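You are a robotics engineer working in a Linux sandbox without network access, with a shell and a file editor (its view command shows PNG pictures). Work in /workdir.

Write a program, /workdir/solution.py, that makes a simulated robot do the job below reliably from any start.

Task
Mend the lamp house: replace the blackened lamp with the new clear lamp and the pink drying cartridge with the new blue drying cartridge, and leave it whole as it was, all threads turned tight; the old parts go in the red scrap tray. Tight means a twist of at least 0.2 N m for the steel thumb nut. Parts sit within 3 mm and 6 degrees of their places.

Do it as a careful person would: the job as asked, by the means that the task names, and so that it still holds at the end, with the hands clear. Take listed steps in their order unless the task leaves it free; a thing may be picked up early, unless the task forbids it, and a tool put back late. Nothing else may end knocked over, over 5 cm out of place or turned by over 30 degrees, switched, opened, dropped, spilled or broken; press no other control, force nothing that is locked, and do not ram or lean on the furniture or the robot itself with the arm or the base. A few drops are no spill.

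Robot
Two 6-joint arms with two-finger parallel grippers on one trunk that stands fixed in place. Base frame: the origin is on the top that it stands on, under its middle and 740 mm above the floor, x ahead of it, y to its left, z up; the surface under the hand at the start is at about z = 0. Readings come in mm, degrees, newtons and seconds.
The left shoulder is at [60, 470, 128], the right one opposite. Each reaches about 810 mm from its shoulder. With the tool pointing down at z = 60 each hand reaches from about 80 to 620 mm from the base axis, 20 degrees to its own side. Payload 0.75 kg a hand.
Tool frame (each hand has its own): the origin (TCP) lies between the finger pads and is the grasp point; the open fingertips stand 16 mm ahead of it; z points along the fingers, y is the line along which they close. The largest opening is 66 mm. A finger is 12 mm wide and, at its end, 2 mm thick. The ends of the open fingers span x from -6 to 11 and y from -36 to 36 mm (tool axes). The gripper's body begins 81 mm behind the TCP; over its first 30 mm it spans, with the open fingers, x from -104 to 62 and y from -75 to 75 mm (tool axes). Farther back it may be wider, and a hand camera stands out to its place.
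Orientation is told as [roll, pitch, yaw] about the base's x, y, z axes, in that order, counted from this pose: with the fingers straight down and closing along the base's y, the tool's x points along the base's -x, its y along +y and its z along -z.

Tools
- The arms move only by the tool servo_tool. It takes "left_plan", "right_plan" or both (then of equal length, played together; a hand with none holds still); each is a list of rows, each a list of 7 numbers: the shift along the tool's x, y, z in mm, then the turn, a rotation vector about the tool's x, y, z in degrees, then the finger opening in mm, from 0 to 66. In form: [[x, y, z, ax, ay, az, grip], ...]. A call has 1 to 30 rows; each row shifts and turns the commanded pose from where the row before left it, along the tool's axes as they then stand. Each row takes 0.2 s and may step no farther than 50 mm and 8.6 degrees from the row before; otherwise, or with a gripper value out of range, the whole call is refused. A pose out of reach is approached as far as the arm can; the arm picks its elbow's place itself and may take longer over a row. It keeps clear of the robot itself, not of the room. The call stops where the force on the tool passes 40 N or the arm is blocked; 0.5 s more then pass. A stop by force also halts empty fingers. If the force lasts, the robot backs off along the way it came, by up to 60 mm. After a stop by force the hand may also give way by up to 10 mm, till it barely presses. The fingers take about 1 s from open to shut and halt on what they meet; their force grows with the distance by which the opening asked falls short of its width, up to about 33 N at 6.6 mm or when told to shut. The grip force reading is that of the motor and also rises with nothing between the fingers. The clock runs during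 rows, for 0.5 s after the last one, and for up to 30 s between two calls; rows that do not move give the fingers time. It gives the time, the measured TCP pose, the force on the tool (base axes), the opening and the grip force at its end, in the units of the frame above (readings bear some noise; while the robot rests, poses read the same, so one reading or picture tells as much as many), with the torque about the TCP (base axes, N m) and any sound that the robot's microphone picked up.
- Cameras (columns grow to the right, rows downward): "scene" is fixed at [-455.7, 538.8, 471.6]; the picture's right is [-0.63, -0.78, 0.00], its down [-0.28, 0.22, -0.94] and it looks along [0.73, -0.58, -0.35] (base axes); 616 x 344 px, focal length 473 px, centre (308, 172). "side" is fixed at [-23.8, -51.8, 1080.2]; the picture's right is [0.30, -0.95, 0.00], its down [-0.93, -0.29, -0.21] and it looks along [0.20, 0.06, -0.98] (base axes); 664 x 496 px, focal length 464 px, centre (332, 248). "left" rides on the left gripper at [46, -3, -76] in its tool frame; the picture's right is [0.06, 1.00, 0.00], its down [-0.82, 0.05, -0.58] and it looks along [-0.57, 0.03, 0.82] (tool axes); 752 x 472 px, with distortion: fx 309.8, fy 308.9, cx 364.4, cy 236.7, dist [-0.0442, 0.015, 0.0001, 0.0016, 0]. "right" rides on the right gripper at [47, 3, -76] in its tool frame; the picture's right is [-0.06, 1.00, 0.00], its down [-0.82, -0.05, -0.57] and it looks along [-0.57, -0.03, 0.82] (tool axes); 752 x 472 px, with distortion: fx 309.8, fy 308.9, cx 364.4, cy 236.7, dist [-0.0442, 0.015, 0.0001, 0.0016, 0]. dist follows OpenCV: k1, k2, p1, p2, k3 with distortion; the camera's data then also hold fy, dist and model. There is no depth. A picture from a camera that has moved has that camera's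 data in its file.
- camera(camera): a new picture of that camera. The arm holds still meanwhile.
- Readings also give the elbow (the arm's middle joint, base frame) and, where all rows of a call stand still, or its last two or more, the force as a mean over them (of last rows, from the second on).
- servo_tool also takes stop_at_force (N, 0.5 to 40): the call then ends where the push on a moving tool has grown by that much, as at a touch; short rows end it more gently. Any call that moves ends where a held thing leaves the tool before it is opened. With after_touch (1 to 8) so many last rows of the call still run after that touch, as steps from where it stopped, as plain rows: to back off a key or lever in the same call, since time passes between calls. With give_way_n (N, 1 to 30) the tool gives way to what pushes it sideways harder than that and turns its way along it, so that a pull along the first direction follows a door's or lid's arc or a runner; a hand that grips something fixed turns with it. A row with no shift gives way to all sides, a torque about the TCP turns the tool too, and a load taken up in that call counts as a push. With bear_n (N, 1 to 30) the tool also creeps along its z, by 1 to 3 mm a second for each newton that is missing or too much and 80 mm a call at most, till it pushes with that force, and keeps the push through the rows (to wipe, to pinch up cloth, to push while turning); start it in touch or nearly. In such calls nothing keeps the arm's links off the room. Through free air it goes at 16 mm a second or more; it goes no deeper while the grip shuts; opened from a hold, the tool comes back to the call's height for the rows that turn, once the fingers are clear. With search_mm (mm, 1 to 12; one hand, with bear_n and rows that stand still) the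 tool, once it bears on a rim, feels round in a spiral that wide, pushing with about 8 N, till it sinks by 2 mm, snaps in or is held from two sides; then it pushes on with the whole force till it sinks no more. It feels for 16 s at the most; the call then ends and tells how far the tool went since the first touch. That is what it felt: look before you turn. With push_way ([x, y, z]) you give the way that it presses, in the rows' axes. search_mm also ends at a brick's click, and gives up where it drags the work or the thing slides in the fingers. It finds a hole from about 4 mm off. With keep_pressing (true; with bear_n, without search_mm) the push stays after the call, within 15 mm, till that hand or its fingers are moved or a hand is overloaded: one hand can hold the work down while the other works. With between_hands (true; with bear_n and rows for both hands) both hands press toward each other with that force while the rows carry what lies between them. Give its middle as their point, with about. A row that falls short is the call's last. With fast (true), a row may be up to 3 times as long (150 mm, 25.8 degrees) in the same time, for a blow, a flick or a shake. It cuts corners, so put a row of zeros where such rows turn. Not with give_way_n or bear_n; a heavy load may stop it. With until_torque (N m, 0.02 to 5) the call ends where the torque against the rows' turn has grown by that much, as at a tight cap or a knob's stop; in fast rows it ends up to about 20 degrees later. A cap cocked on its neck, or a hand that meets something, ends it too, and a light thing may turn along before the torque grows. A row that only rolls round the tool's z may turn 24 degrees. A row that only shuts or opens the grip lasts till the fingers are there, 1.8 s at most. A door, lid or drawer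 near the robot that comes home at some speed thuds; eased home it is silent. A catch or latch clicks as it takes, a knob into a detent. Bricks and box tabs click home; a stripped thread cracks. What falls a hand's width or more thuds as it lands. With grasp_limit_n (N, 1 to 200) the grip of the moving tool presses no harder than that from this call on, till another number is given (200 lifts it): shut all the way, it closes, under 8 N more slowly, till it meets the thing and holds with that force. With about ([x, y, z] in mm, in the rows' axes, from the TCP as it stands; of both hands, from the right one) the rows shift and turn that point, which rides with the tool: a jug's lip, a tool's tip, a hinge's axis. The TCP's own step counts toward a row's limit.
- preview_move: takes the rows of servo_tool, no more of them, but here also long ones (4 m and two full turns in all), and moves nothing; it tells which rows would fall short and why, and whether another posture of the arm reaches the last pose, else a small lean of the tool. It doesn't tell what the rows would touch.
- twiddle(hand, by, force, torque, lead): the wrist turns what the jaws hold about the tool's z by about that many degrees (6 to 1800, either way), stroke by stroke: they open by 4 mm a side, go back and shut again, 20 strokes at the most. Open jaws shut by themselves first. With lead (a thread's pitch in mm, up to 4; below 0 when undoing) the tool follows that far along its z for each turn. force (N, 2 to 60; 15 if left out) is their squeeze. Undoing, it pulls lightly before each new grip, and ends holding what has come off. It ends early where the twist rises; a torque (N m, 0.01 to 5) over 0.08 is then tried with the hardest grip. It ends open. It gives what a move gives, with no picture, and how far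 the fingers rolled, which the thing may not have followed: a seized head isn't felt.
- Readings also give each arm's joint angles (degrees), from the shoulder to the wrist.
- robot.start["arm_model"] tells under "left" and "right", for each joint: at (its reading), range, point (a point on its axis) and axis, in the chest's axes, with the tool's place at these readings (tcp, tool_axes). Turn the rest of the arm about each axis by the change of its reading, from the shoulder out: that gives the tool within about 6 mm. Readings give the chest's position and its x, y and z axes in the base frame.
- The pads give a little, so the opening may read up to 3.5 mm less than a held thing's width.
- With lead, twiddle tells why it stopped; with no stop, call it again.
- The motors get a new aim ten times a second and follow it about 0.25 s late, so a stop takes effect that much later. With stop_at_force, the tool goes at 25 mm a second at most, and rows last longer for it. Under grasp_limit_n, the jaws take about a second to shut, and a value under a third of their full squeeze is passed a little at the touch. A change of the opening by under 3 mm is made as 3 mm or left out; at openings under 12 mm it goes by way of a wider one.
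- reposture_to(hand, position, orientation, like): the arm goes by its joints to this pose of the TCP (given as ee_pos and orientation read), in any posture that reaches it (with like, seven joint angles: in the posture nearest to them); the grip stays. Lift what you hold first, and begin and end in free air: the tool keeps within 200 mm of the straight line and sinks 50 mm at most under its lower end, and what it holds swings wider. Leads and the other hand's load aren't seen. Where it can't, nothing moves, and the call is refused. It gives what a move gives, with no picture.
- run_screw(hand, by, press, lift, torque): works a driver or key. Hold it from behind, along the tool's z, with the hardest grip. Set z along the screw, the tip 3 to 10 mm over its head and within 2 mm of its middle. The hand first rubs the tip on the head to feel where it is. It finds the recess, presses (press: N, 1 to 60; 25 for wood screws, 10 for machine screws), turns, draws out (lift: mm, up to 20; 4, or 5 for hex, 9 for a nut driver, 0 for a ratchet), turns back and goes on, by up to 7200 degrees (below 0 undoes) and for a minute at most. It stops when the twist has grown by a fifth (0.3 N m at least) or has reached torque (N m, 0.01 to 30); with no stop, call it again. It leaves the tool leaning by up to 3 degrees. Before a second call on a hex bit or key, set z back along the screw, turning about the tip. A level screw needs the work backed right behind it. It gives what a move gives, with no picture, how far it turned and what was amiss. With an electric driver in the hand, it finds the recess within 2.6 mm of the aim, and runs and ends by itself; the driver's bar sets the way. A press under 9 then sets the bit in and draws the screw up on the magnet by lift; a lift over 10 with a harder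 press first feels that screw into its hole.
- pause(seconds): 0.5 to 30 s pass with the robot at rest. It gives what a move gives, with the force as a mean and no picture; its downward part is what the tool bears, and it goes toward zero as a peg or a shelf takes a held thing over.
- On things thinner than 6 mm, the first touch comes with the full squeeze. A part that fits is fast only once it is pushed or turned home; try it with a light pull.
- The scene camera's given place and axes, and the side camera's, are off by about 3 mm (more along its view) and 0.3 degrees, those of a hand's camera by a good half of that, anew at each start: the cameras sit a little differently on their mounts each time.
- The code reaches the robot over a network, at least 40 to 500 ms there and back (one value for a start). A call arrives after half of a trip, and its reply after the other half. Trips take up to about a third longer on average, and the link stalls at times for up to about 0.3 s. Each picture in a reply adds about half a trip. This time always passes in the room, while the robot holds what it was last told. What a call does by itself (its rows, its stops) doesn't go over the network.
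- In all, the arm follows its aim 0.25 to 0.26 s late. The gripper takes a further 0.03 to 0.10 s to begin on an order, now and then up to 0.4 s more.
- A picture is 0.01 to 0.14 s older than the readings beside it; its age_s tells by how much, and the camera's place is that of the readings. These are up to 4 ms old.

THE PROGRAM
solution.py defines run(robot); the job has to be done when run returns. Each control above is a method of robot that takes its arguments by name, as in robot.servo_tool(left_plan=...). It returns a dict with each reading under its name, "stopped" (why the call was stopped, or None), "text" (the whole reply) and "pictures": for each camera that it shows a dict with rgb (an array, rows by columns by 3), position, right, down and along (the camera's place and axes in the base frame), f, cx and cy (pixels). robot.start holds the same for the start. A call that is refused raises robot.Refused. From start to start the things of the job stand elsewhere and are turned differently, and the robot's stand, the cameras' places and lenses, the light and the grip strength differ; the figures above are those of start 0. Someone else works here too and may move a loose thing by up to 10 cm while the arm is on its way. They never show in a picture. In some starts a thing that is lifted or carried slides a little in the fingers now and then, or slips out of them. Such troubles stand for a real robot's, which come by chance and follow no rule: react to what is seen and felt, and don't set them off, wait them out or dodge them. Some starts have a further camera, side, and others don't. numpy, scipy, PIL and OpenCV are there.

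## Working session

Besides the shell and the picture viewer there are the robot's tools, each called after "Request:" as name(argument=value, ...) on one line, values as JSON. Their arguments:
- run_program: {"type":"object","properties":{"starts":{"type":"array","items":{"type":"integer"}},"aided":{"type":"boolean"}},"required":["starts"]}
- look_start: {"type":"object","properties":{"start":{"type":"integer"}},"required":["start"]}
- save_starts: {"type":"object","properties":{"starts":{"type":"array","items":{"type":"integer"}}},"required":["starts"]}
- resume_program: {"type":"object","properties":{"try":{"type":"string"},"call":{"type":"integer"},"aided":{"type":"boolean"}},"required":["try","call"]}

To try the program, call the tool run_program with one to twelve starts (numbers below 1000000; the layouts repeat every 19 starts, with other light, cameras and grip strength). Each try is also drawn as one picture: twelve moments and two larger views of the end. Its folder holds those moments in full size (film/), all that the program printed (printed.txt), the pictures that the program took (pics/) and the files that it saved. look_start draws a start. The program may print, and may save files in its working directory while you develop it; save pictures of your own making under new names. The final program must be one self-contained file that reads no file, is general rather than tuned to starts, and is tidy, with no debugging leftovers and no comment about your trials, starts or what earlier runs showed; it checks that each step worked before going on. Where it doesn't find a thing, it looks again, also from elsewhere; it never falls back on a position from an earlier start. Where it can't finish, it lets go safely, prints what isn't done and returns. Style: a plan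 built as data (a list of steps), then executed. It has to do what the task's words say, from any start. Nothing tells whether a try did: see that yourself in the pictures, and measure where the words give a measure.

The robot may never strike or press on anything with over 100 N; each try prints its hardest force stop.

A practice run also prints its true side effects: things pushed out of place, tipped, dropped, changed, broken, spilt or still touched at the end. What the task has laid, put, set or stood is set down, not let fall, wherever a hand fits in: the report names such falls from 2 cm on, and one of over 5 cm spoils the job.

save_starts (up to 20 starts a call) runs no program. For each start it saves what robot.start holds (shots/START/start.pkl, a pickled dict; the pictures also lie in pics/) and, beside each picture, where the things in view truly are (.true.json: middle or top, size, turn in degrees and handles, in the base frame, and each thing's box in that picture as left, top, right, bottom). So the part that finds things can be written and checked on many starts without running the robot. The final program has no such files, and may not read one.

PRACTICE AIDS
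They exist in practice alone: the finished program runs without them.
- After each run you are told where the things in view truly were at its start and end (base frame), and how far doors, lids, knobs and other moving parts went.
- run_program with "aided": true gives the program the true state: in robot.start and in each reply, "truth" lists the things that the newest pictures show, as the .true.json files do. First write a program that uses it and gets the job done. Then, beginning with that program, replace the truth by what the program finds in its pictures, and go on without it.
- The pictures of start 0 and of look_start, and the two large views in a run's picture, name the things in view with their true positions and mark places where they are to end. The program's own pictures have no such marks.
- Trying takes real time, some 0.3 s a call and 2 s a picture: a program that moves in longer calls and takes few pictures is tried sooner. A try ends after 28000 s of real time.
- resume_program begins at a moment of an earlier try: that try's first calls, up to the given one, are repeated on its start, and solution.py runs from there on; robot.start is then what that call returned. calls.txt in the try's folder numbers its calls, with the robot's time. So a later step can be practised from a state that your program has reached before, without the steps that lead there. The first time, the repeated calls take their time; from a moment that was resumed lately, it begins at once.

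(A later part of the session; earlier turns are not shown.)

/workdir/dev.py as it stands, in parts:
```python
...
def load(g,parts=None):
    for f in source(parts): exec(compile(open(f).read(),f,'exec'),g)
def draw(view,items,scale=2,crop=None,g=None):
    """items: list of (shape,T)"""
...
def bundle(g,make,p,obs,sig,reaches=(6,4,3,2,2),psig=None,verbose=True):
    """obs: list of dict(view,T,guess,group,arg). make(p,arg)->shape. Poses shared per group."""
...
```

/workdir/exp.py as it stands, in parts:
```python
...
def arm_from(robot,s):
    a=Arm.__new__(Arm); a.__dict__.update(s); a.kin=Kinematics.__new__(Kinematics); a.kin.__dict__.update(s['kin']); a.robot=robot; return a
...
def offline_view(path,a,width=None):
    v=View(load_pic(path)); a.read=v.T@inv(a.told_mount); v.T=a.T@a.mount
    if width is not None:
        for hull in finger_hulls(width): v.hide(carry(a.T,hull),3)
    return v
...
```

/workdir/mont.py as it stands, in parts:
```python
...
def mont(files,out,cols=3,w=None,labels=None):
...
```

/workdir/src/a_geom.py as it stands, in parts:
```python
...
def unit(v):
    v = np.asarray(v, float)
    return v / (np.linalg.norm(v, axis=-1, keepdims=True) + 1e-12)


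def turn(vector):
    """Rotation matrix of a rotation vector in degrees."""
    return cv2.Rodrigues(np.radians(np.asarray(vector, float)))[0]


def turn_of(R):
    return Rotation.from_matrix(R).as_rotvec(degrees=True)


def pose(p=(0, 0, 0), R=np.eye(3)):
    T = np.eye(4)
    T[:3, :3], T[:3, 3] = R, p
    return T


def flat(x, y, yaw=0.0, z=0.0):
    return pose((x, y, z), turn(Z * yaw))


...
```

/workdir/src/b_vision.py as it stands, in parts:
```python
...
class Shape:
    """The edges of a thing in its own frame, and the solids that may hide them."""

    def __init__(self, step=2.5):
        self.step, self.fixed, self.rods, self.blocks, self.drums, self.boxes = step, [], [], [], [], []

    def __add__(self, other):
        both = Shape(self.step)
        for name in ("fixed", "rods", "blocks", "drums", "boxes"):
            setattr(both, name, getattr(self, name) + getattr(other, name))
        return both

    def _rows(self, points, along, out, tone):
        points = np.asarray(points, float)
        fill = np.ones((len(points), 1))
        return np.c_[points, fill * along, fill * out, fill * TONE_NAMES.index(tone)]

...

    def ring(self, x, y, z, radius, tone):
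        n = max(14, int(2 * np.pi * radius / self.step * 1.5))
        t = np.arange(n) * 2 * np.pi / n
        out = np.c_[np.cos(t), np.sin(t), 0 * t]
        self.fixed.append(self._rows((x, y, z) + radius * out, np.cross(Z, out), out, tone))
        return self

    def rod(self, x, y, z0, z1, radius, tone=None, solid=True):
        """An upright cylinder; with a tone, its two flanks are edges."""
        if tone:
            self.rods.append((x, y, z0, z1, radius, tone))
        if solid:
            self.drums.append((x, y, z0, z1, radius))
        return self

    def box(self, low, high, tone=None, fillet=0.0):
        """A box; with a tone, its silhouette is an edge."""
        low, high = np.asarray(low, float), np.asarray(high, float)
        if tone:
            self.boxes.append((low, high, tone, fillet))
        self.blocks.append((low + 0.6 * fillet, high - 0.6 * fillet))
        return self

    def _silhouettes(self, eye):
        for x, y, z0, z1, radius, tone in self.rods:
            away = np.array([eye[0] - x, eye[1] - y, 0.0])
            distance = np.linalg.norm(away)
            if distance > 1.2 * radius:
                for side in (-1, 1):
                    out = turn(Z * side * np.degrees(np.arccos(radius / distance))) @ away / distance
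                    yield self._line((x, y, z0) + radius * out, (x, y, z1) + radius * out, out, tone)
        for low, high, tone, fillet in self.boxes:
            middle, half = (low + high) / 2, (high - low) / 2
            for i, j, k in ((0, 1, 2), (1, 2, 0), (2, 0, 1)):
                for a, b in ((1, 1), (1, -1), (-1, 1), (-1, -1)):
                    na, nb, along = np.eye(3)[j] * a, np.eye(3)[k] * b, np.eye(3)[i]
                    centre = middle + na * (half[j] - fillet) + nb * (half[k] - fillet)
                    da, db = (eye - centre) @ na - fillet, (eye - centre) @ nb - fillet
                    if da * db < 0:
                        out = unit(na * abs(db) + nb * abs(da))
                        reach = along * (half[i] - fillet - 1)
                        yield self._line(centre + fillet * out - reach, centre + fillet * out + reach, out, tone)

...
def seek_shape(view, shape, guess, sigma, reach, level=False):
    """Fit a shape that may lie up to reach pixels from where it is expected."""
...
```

View /workdir/v/b.png

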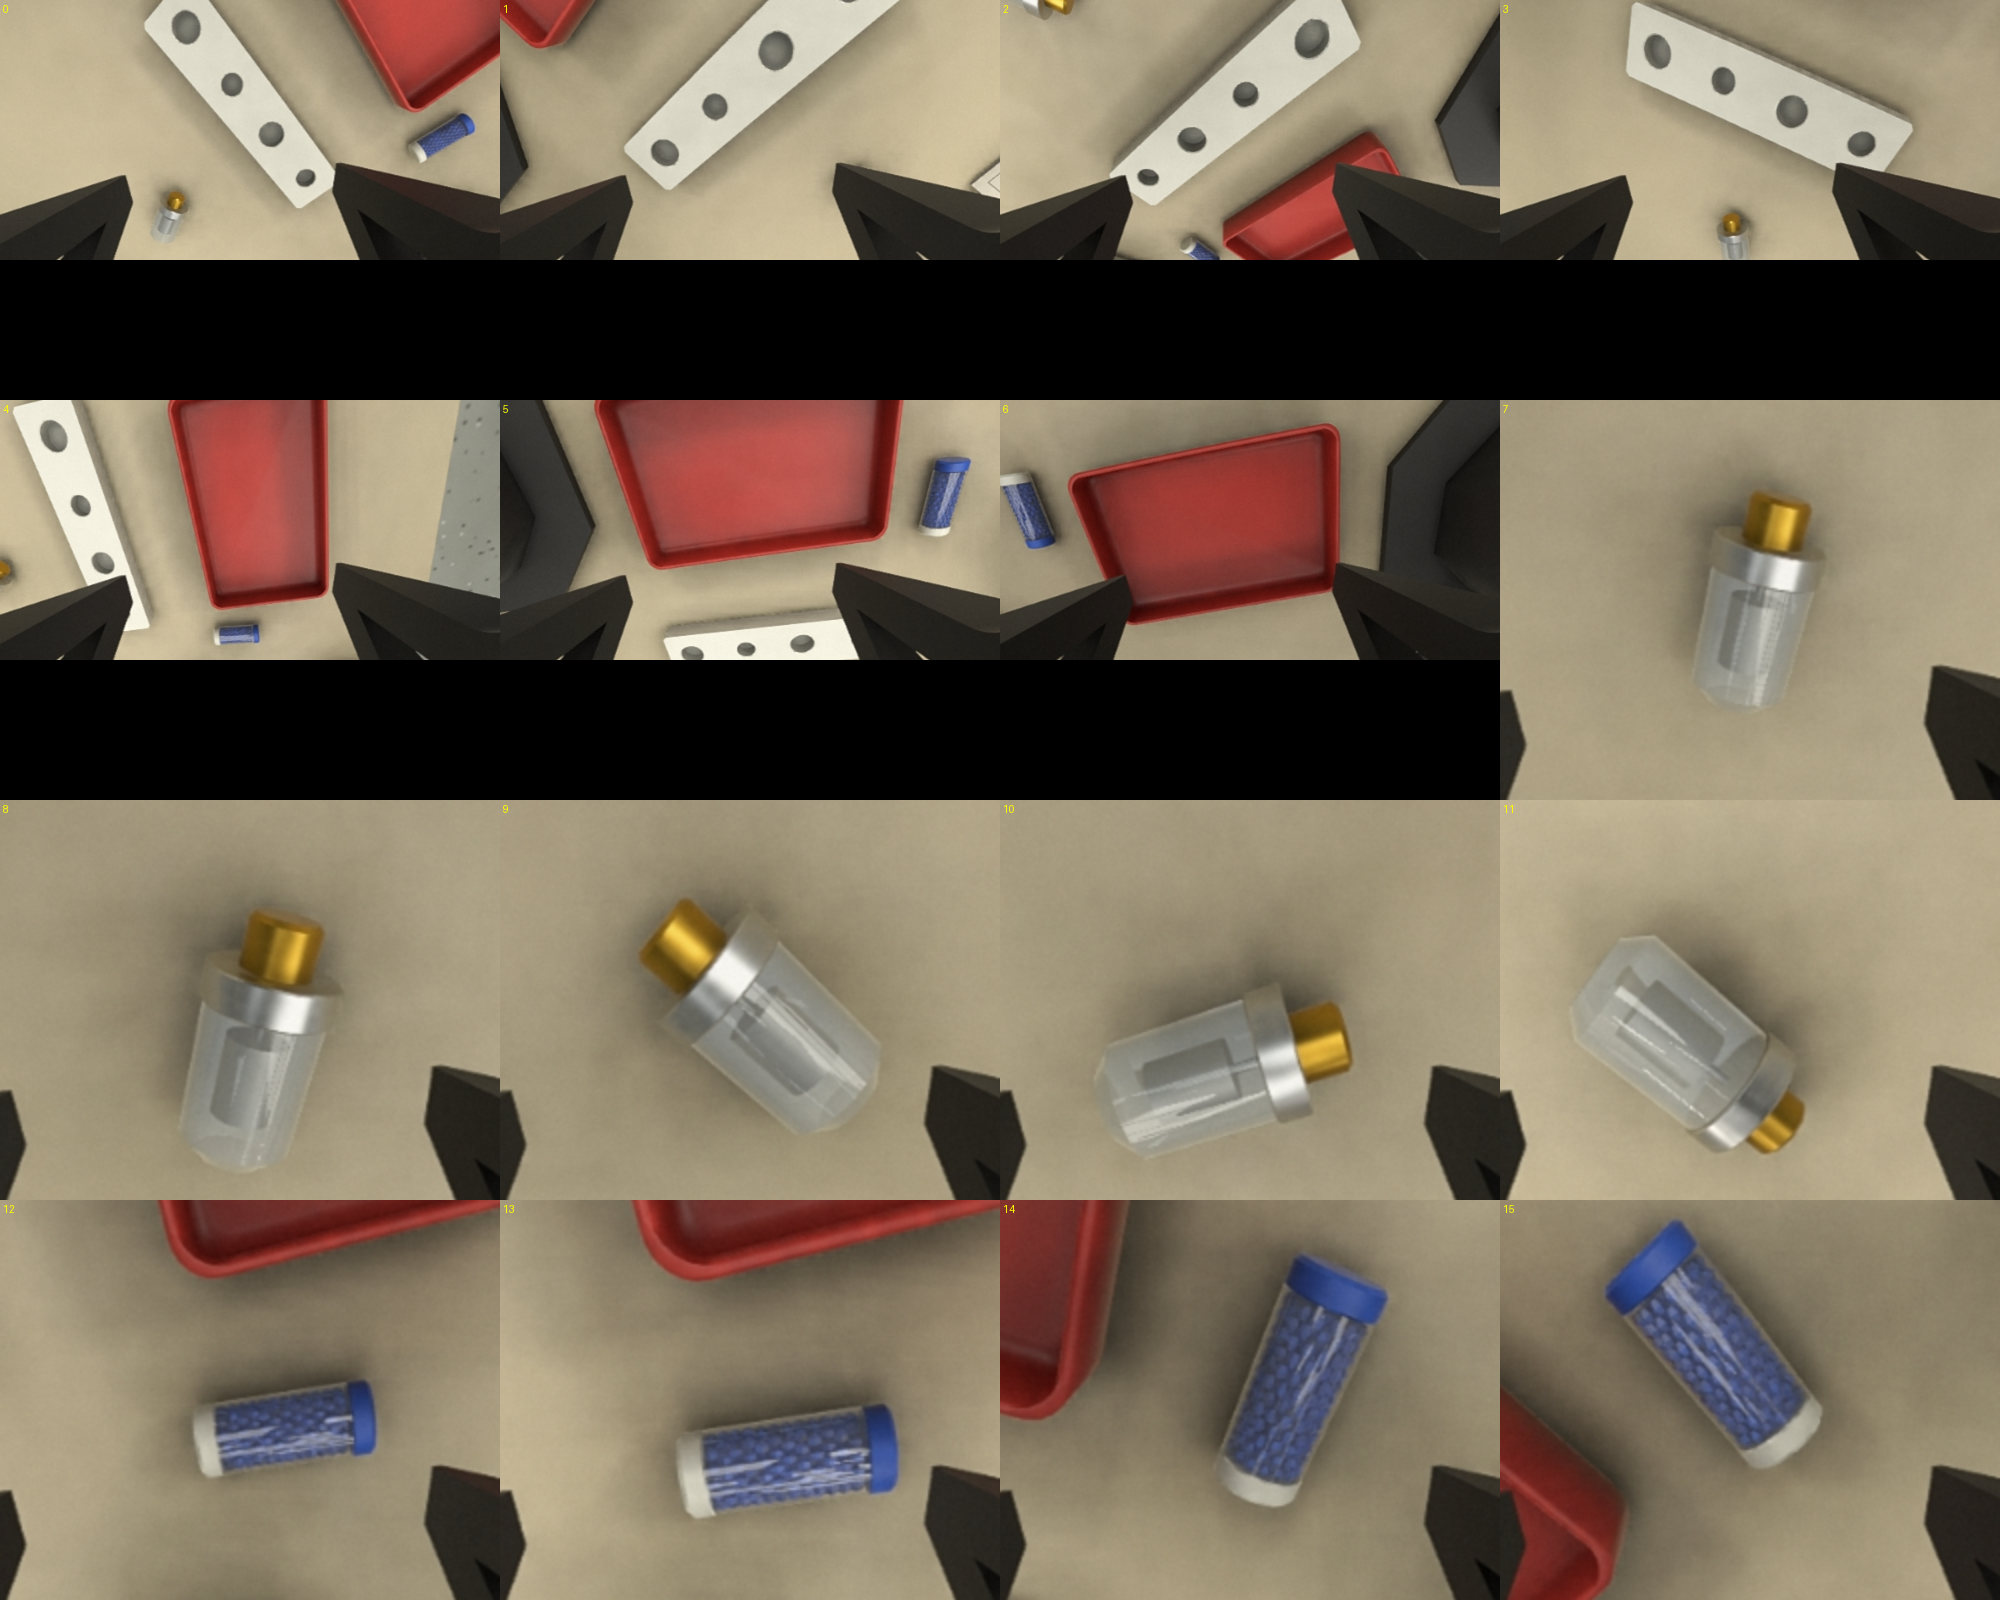

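```bash
cd /workdir && python3 - <<'E'
s=open('/workdir/src/b_vision.py').read()
s=s.replace('''        self.step, self.fixed, self.rods, self.blocks, self.drums, self.boxes = step, [], [], [], [], []

    def __add__(self, other):
        both = Shape(self.step)
        for name in ("fixed", "rods", "blocks", "drums", "boxes"):
''','''        self.step = step
        for name in self.KINDS:
            setattr(self, name, [])

    def __add__(self, other):
        both = Shape(self.step)
        for name in self.KINDS:
''')
s=s.replace('''    """The edges of a thing in its own frame, and the solids that may hide them."""

''','''    """The edges of a thing in its own frame, and the solids that may hide them."""

    KINDS = ("fixed", "rims", "rods", "boxes", "blocks", "drums")

''')
s=s.replace('''    def ring(self, x, y, z, radius, tone):
        n = max(14, int(2 * np.pi * radius / self.step * 1.5))
        t = np.arange(n) * 2 * np.pi / n
        out = np.c_[np.cos(t), np.sin(t), 0 * t]
        self.fixed.append(self._rows((x, y, z) + radius * out, np.cross(Z, out), out, tone))
        return self
''','''    def _spokes(self, radius):
        n = max(14, int(2 * np.pi * radius / self.step * 1.5))
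        t = np.arange(n) * 2 * np.pi / n
        return np.c_[np.cos(t), np.sin(t), 0 * t]

    def ring(self, x, y, z, radius, tone):
        """The border of a level disc."""
        out = self._spokes(radius)
        self.fixed.append(self._rows((x, y, z) + radius * out, np.cross(Z, out), out, tone))
        return self

    def rim(self, x, y, z, radius, way, tone, band=False):
        """The outline of a cylinder's upper (way 1) or lower (-1) end; with band, a line round its flank."""
        self.rims.append((np.array([x, y, z], float), radius, way, tone, band))
        return self
''')
s=s.replace('''    def _silhouettes(self, eye):
''','''    def _silhouettes(self, eye):
        for centre, radius, way, tone, band in self.rims:
            spokes = self._spokes(radius)
            points = centre + radius * spokes
            sight = unit(eye - points)
            flank, end = (sight * spokes).sum(1), sight[:, 2] * way
            keep = flank > 0.15 if band else flank * end < 0
            out = Z * way + spokes * (0 if band else 1)
            yield self._rows(points[keep], np.cross(Z, spokes[keep]), out[keep], tone)
''')
open('/workdir/src/b_vision.py','w').write(s)
E
cat > t1.py <<'E'
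from exp import *
b=arm_from(None,pickle.load(open('state_spares15.pkl','rb'))['b'])
V=lambda i:offline_view('runs/019_start15/pics/%03d_right.png'%i,b,66)
def make(p,arg=None):
    s=Shape().box((-100.5,-24,0),(100.5,24,19),'cool',p[8])
    for k in range(4): s.ring(p[k],0,19,p[4+k],'dark')
    return s
p0=[-76,-27,23,75,8.8,11,8.8,11,2]
H0=flat(230,-240,-90); obs=[]
for i in (7,10,14,17,19):
    v=V(i); f=seek_shape(v,make(p0),H0,[15,15,15,4,4,4],50); D=inv(H0)@f.T; print(i,round(f.share,2),f.count,D[:3,3],turn_of(D[:3,:3]))
    obs.append(dict(view=v,T=f.T,guess=H0,group=i))
p,Ts=bundle(globals(),make,p0,obs,[15,15,15,4,4,4],reaches=(8,6,4,3,2,2))
ims=[draw(o['view'],[(make(p),Ts[o['group']])],1.5,(170,0,570,240)) for o in obs[:3]]
# correction of the uncalibrated arm from the holder
def lamp(p,arg=None):
    rp,zp,rc,zc,rg,zg,rt,zt=p
    return (Shape(1.5).rod(0,0,0,zp,rp,'brass').rim(0,0,.4,rp-.4,-1,'brass').rod(0,0,zp,zc,rc).rim(0,0,zp,rc,-1,'any').rim(0,0,zc,rc,1,'any',True)
            .rod(0,0,zc,zg,rg,'cool').rim(0,0,zg,rg,1,'cool').rim(0,0,zt,rt,1,'cool'))
def cart(p,arg=None):
    rw,zw,rb,zb,rc,zt=p
    return (Shape(1.5).rod(0,0,0,zw,rw,'light').rim(0,0,.5,rw-.5,-1,'light').rim(0,0,zw,rw,-1,'blue',True).rod(0,0,zw,zb,rb,'blue').rod(0,0,zb,zt,rc,'blue').rim(0,0,zt,rc,1,'blue'))
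def lying(x,y,h,r,L): return pose((x,y,r),turn(Z*h)@turn(Y*90))@pose((0,0,-L/2))
for mk,p0,T0,ids,ps in[(lamp,[8,12,15,20,13.5,51,9,56],(361,-214,14,56),(30,32,34,37,39),[1,1,.1,1,1,1,1,.1]),(cart,[9.5,5,8.5,42,10.2,48],(118,-113,10,48),(46,49,51,54),[1,1,1,1,.1,.1])]:
    obs=[]
    for i in ids:
        v=V(i); fs=[]
        for h in range(0,360,15):
            G=lying(T0[0],T0[1],h,*T0[2:]); fs.append((seek_shape(v,mk(p0),G,[10,10,10,4,4,.01],45),G,h))
        f,G,h=max(fs,key=lambda x:x[0].share*x[0].count); print(i,h,round(f.share,2),f.count)
        obs.append(dict(view=v,T=f.T,guess=G,group=i))
    p,Ts=bundle(globals(),mk,p0,obs,[10,10,10,4,4,.01],psig=ps)
    ims+=[draw(o['view'],[(mk(p),Ts[o['group']])],3,(275,50,475,200)) for o in obs[1:4]]
mont(ims,'v/b.png',3)
E
python3 t1.py
```

```text
7 0.9 279 [-17.03  -7.24   5.77] [-0.35  6.21  1.29]
10 0.87 236 [-15.46  -5.79   6.9 ] [-0.31  5.84  1.19]
14 0.62 195 [-10.67  -0.18   4.95] [-1.99  5.4  -0.83]
17 0.57 185 [-16.6  -13.25   4.04] [0.03 6.55 2.21]
19 0.68 181 [-18.85 -19.59   1.64] [2.07 6.3  2.74]
8 [-77.72 -26.17  25.7   77.72   8.64  10.71   8.73  10.72  -2.12] 0.69
6 [-77.87 -26.1   25.78  77.7    8.68  10.68   8.7   10.69  -1.83] 0.98
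4 [-77.74 -25.88  25.96  77.72   8.67  10.69   8.67  10.65  -1.47] 0.97
3 [-77.62 -25.76  26.    77.67   8.66  10.66   8.65  10.62  -1.26] 0.95
2 [-77.63 -25.76  26.    77.66   8.67  10.66   8.65  10.62  -1.27] 0.95
2 [-77.61 -25.74  26.02  77.66   8.66  10.66   8.65  10.61  -1.28] 0.95
sd [0.29 0.38 0.35 0.22 0.1  0.06 0.07 0.07 0.44]
30 15 0.64 124
32 30 0.55 105
34 30 0.67 147
37 30 0.67 151
39 30 0.66 149
6 [ 7.7  11.97 14.95 19.8  13.18 51.52  8.29 56.01] 0.64
4 [ 7.65 11.93 14.96 19.67 13.09 51.54  8.   56.  ] 0.79
3 [ 7.63 11.86 14.99 19.55 13.07 51.49  7.84 56.  ] 0.81
2 [ 7.64 11.77 15.   19.42 13.07 51.44  7.85 56.  ] 0.82
2 [ 7.64 11.64 15.   19.28 13.09 51.4   7.89 56.  ] 0.81
sd [0.08 0.15 0.09 0.16 0.08 0.19 0.32 0.1 ]
46 165 0.79 114
49 165 0.75 107
51 180 0.63 91
54 165 0.7 98
6 [ 9.68  6.15  8.8  41.99  9.99 48.05] 0.72
4 [ 9.74  6.3   8.81 42.    9.95 48.05] 0.91
3 [ 9.78  6.32  8.81 42.    9.97 48.05] 0.93
2 [ 9.81  6.3   8.8  42.   10.   48.04] 0.93
2 [ 9.84  6.29  8.8  42.   10.01 48.04] 0.93
sd [0.14 0.09 0.05 1.   0.07 0.1 ]
```

View /workdir/v/b.png

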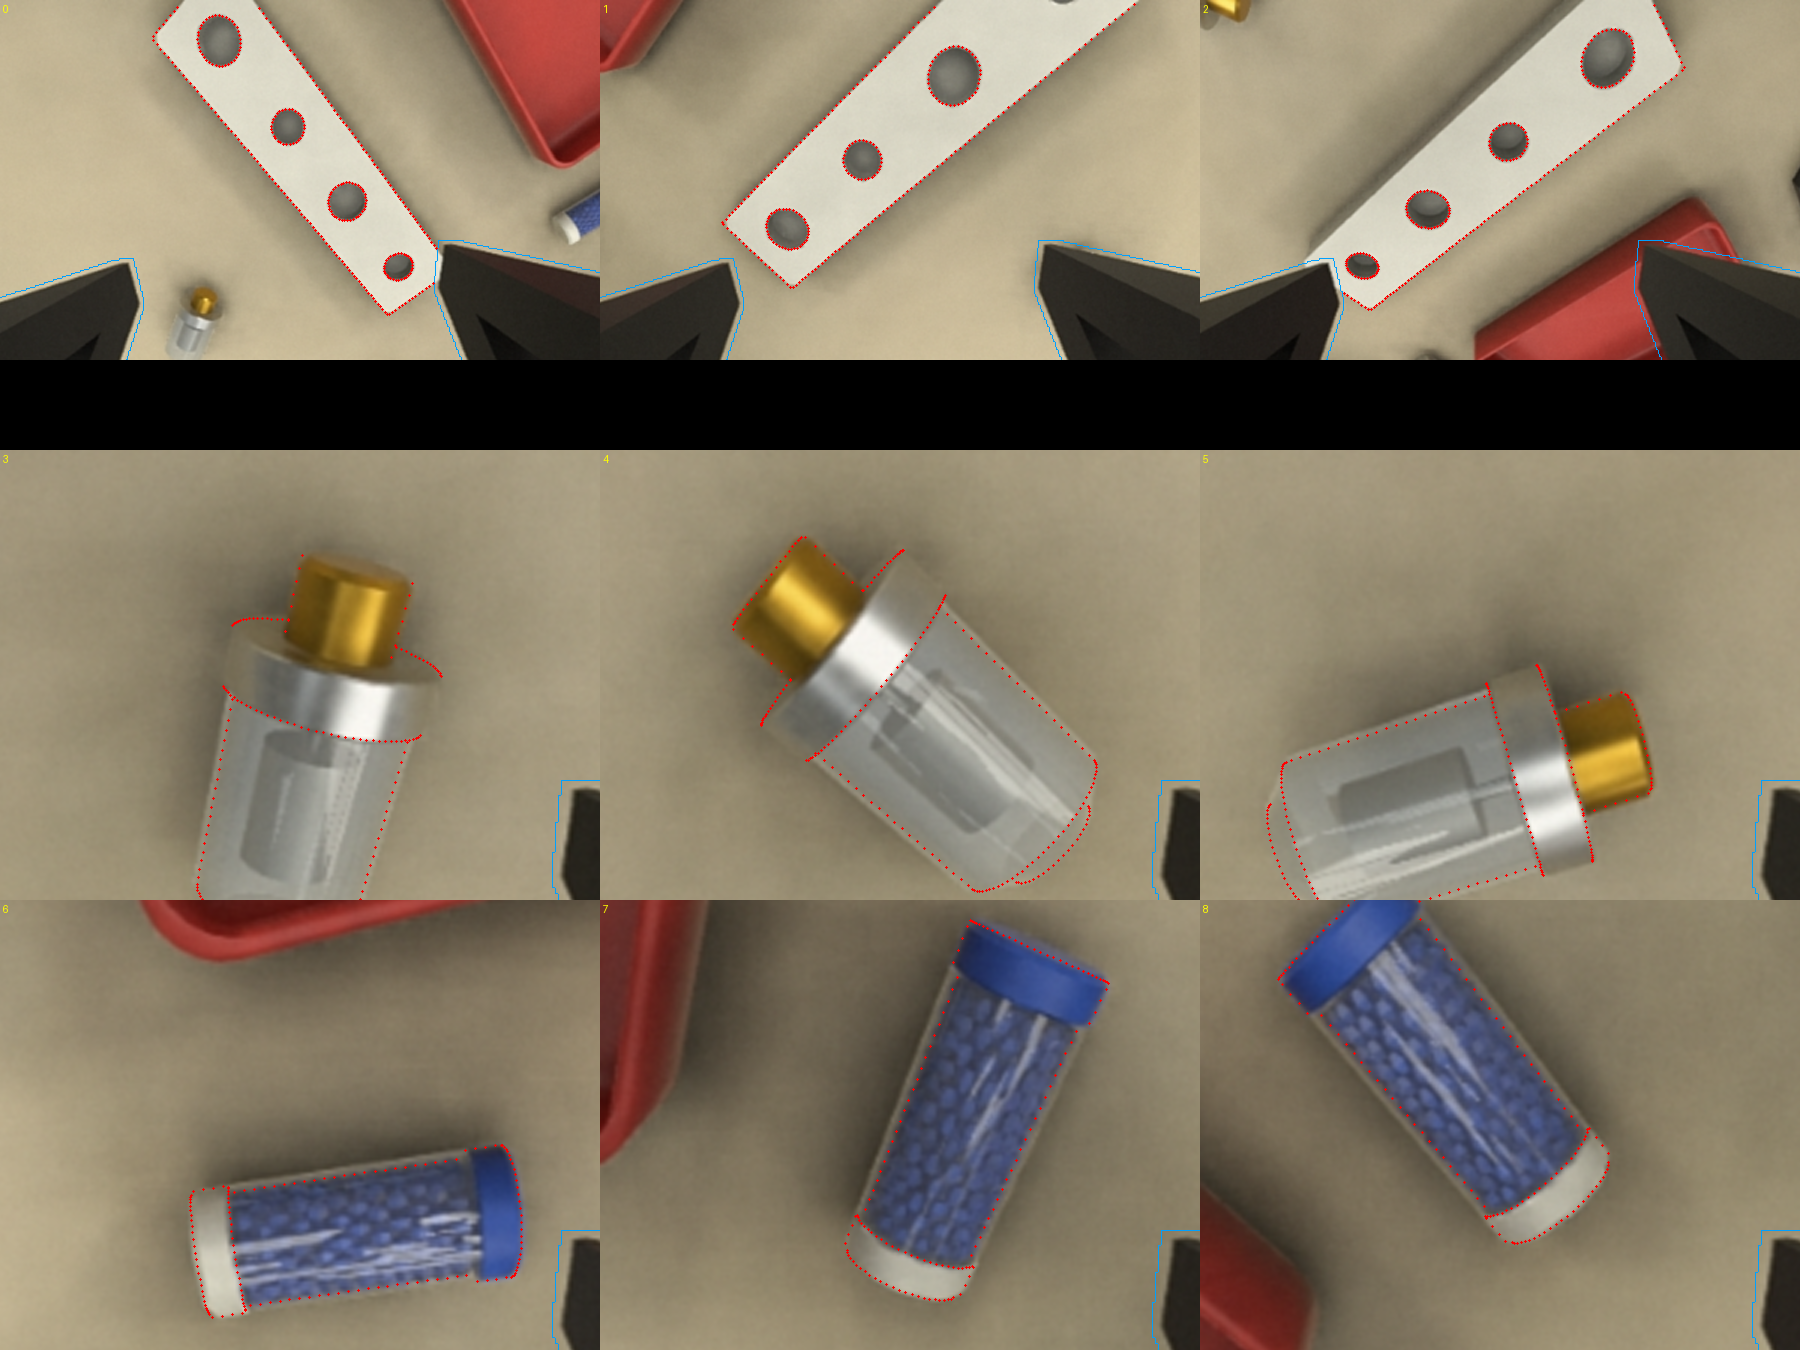

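```bash
cd /workdir && ls && cat src/a_geom.py
```

```text
__pycache__
dev.py
exp.py
mont.py
pics
runs
shots
solution.py
src
start0
state_open15.pkl
state_spares15.pkl
t1.py
t2.py
t3.py
t4.py
t5.py
t6.py
t7.py
t8.py
v
import cv2
import numpy as np
from scipy.spatial.transform import Rotation

DOWN = np.diag([-1.0, 1.0, -1.0])
X, Y, Z = np.eye(3)


def unit(v):
    v = np.asarray(v, float)
    return v / (np.linalg.norm(v, axis=-1, keepdims=True) + 1e-12)


def turn(vector):
    """Rotation matrix of a rotation vector in degrees."""
    return cv2.Rodrigues(np.radians(np.asarray(vector, float)))[0]


def turn_of(R):
    return Rotation.from_matrix(R).as_rotvec(degrees=True)


def pose(p=(0, 0, 0), R=np.eye(3)):
    T = np.eye(4)
    T[:3, :3], T[:3, 3] = R, p
    return T


def flat(x, y, yaw=0.0, z=0.0):
    return pose((x, y, z), turn(Z * yaw))


def inv(T):
    return pose(-T[:3, :3].T @ T[:3, 3], T[:3, :3].T)


def carry(T, points):
    return np.asarray(points, float) @ T[:3, :3].T + T[:3, 3]


def shifted(T, by):
    return pose(T[:3, 3] + np.asarray(by, float), T[:3, :3])


def heading(v):
    return float(np.degrees(np.arctan2(v[1], v[0])))


def wrap(angle):
    return (angle + 180.0) % 360.0 - 180.0


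def angle_between(a, b):
    return float(np.degrees(np.arccos(np.clip(unit(a) @ unit(b), -1, 1))))


def gap(A, B):
    """Distance in mm and angle in degrees between two poses."""
    return (float(np.linalg.norm(A[:3, 3] - B[:3, 3])),
            float(np.linalg.norm(turn_of(A[:3, :3].T @ B[:3, :3]))))


def between(A, B, t):
    R = A[:3, :3] @ turn(t * turn_of(A[:3, :3].T @ B[:3, :3]))
    return pose(A[:3, 3] + t * (B[:3, 3] - A[:3, 3]), R)


def squared(R):
    u, _, v = np.linalg.svd(R)
    return u @ v
```

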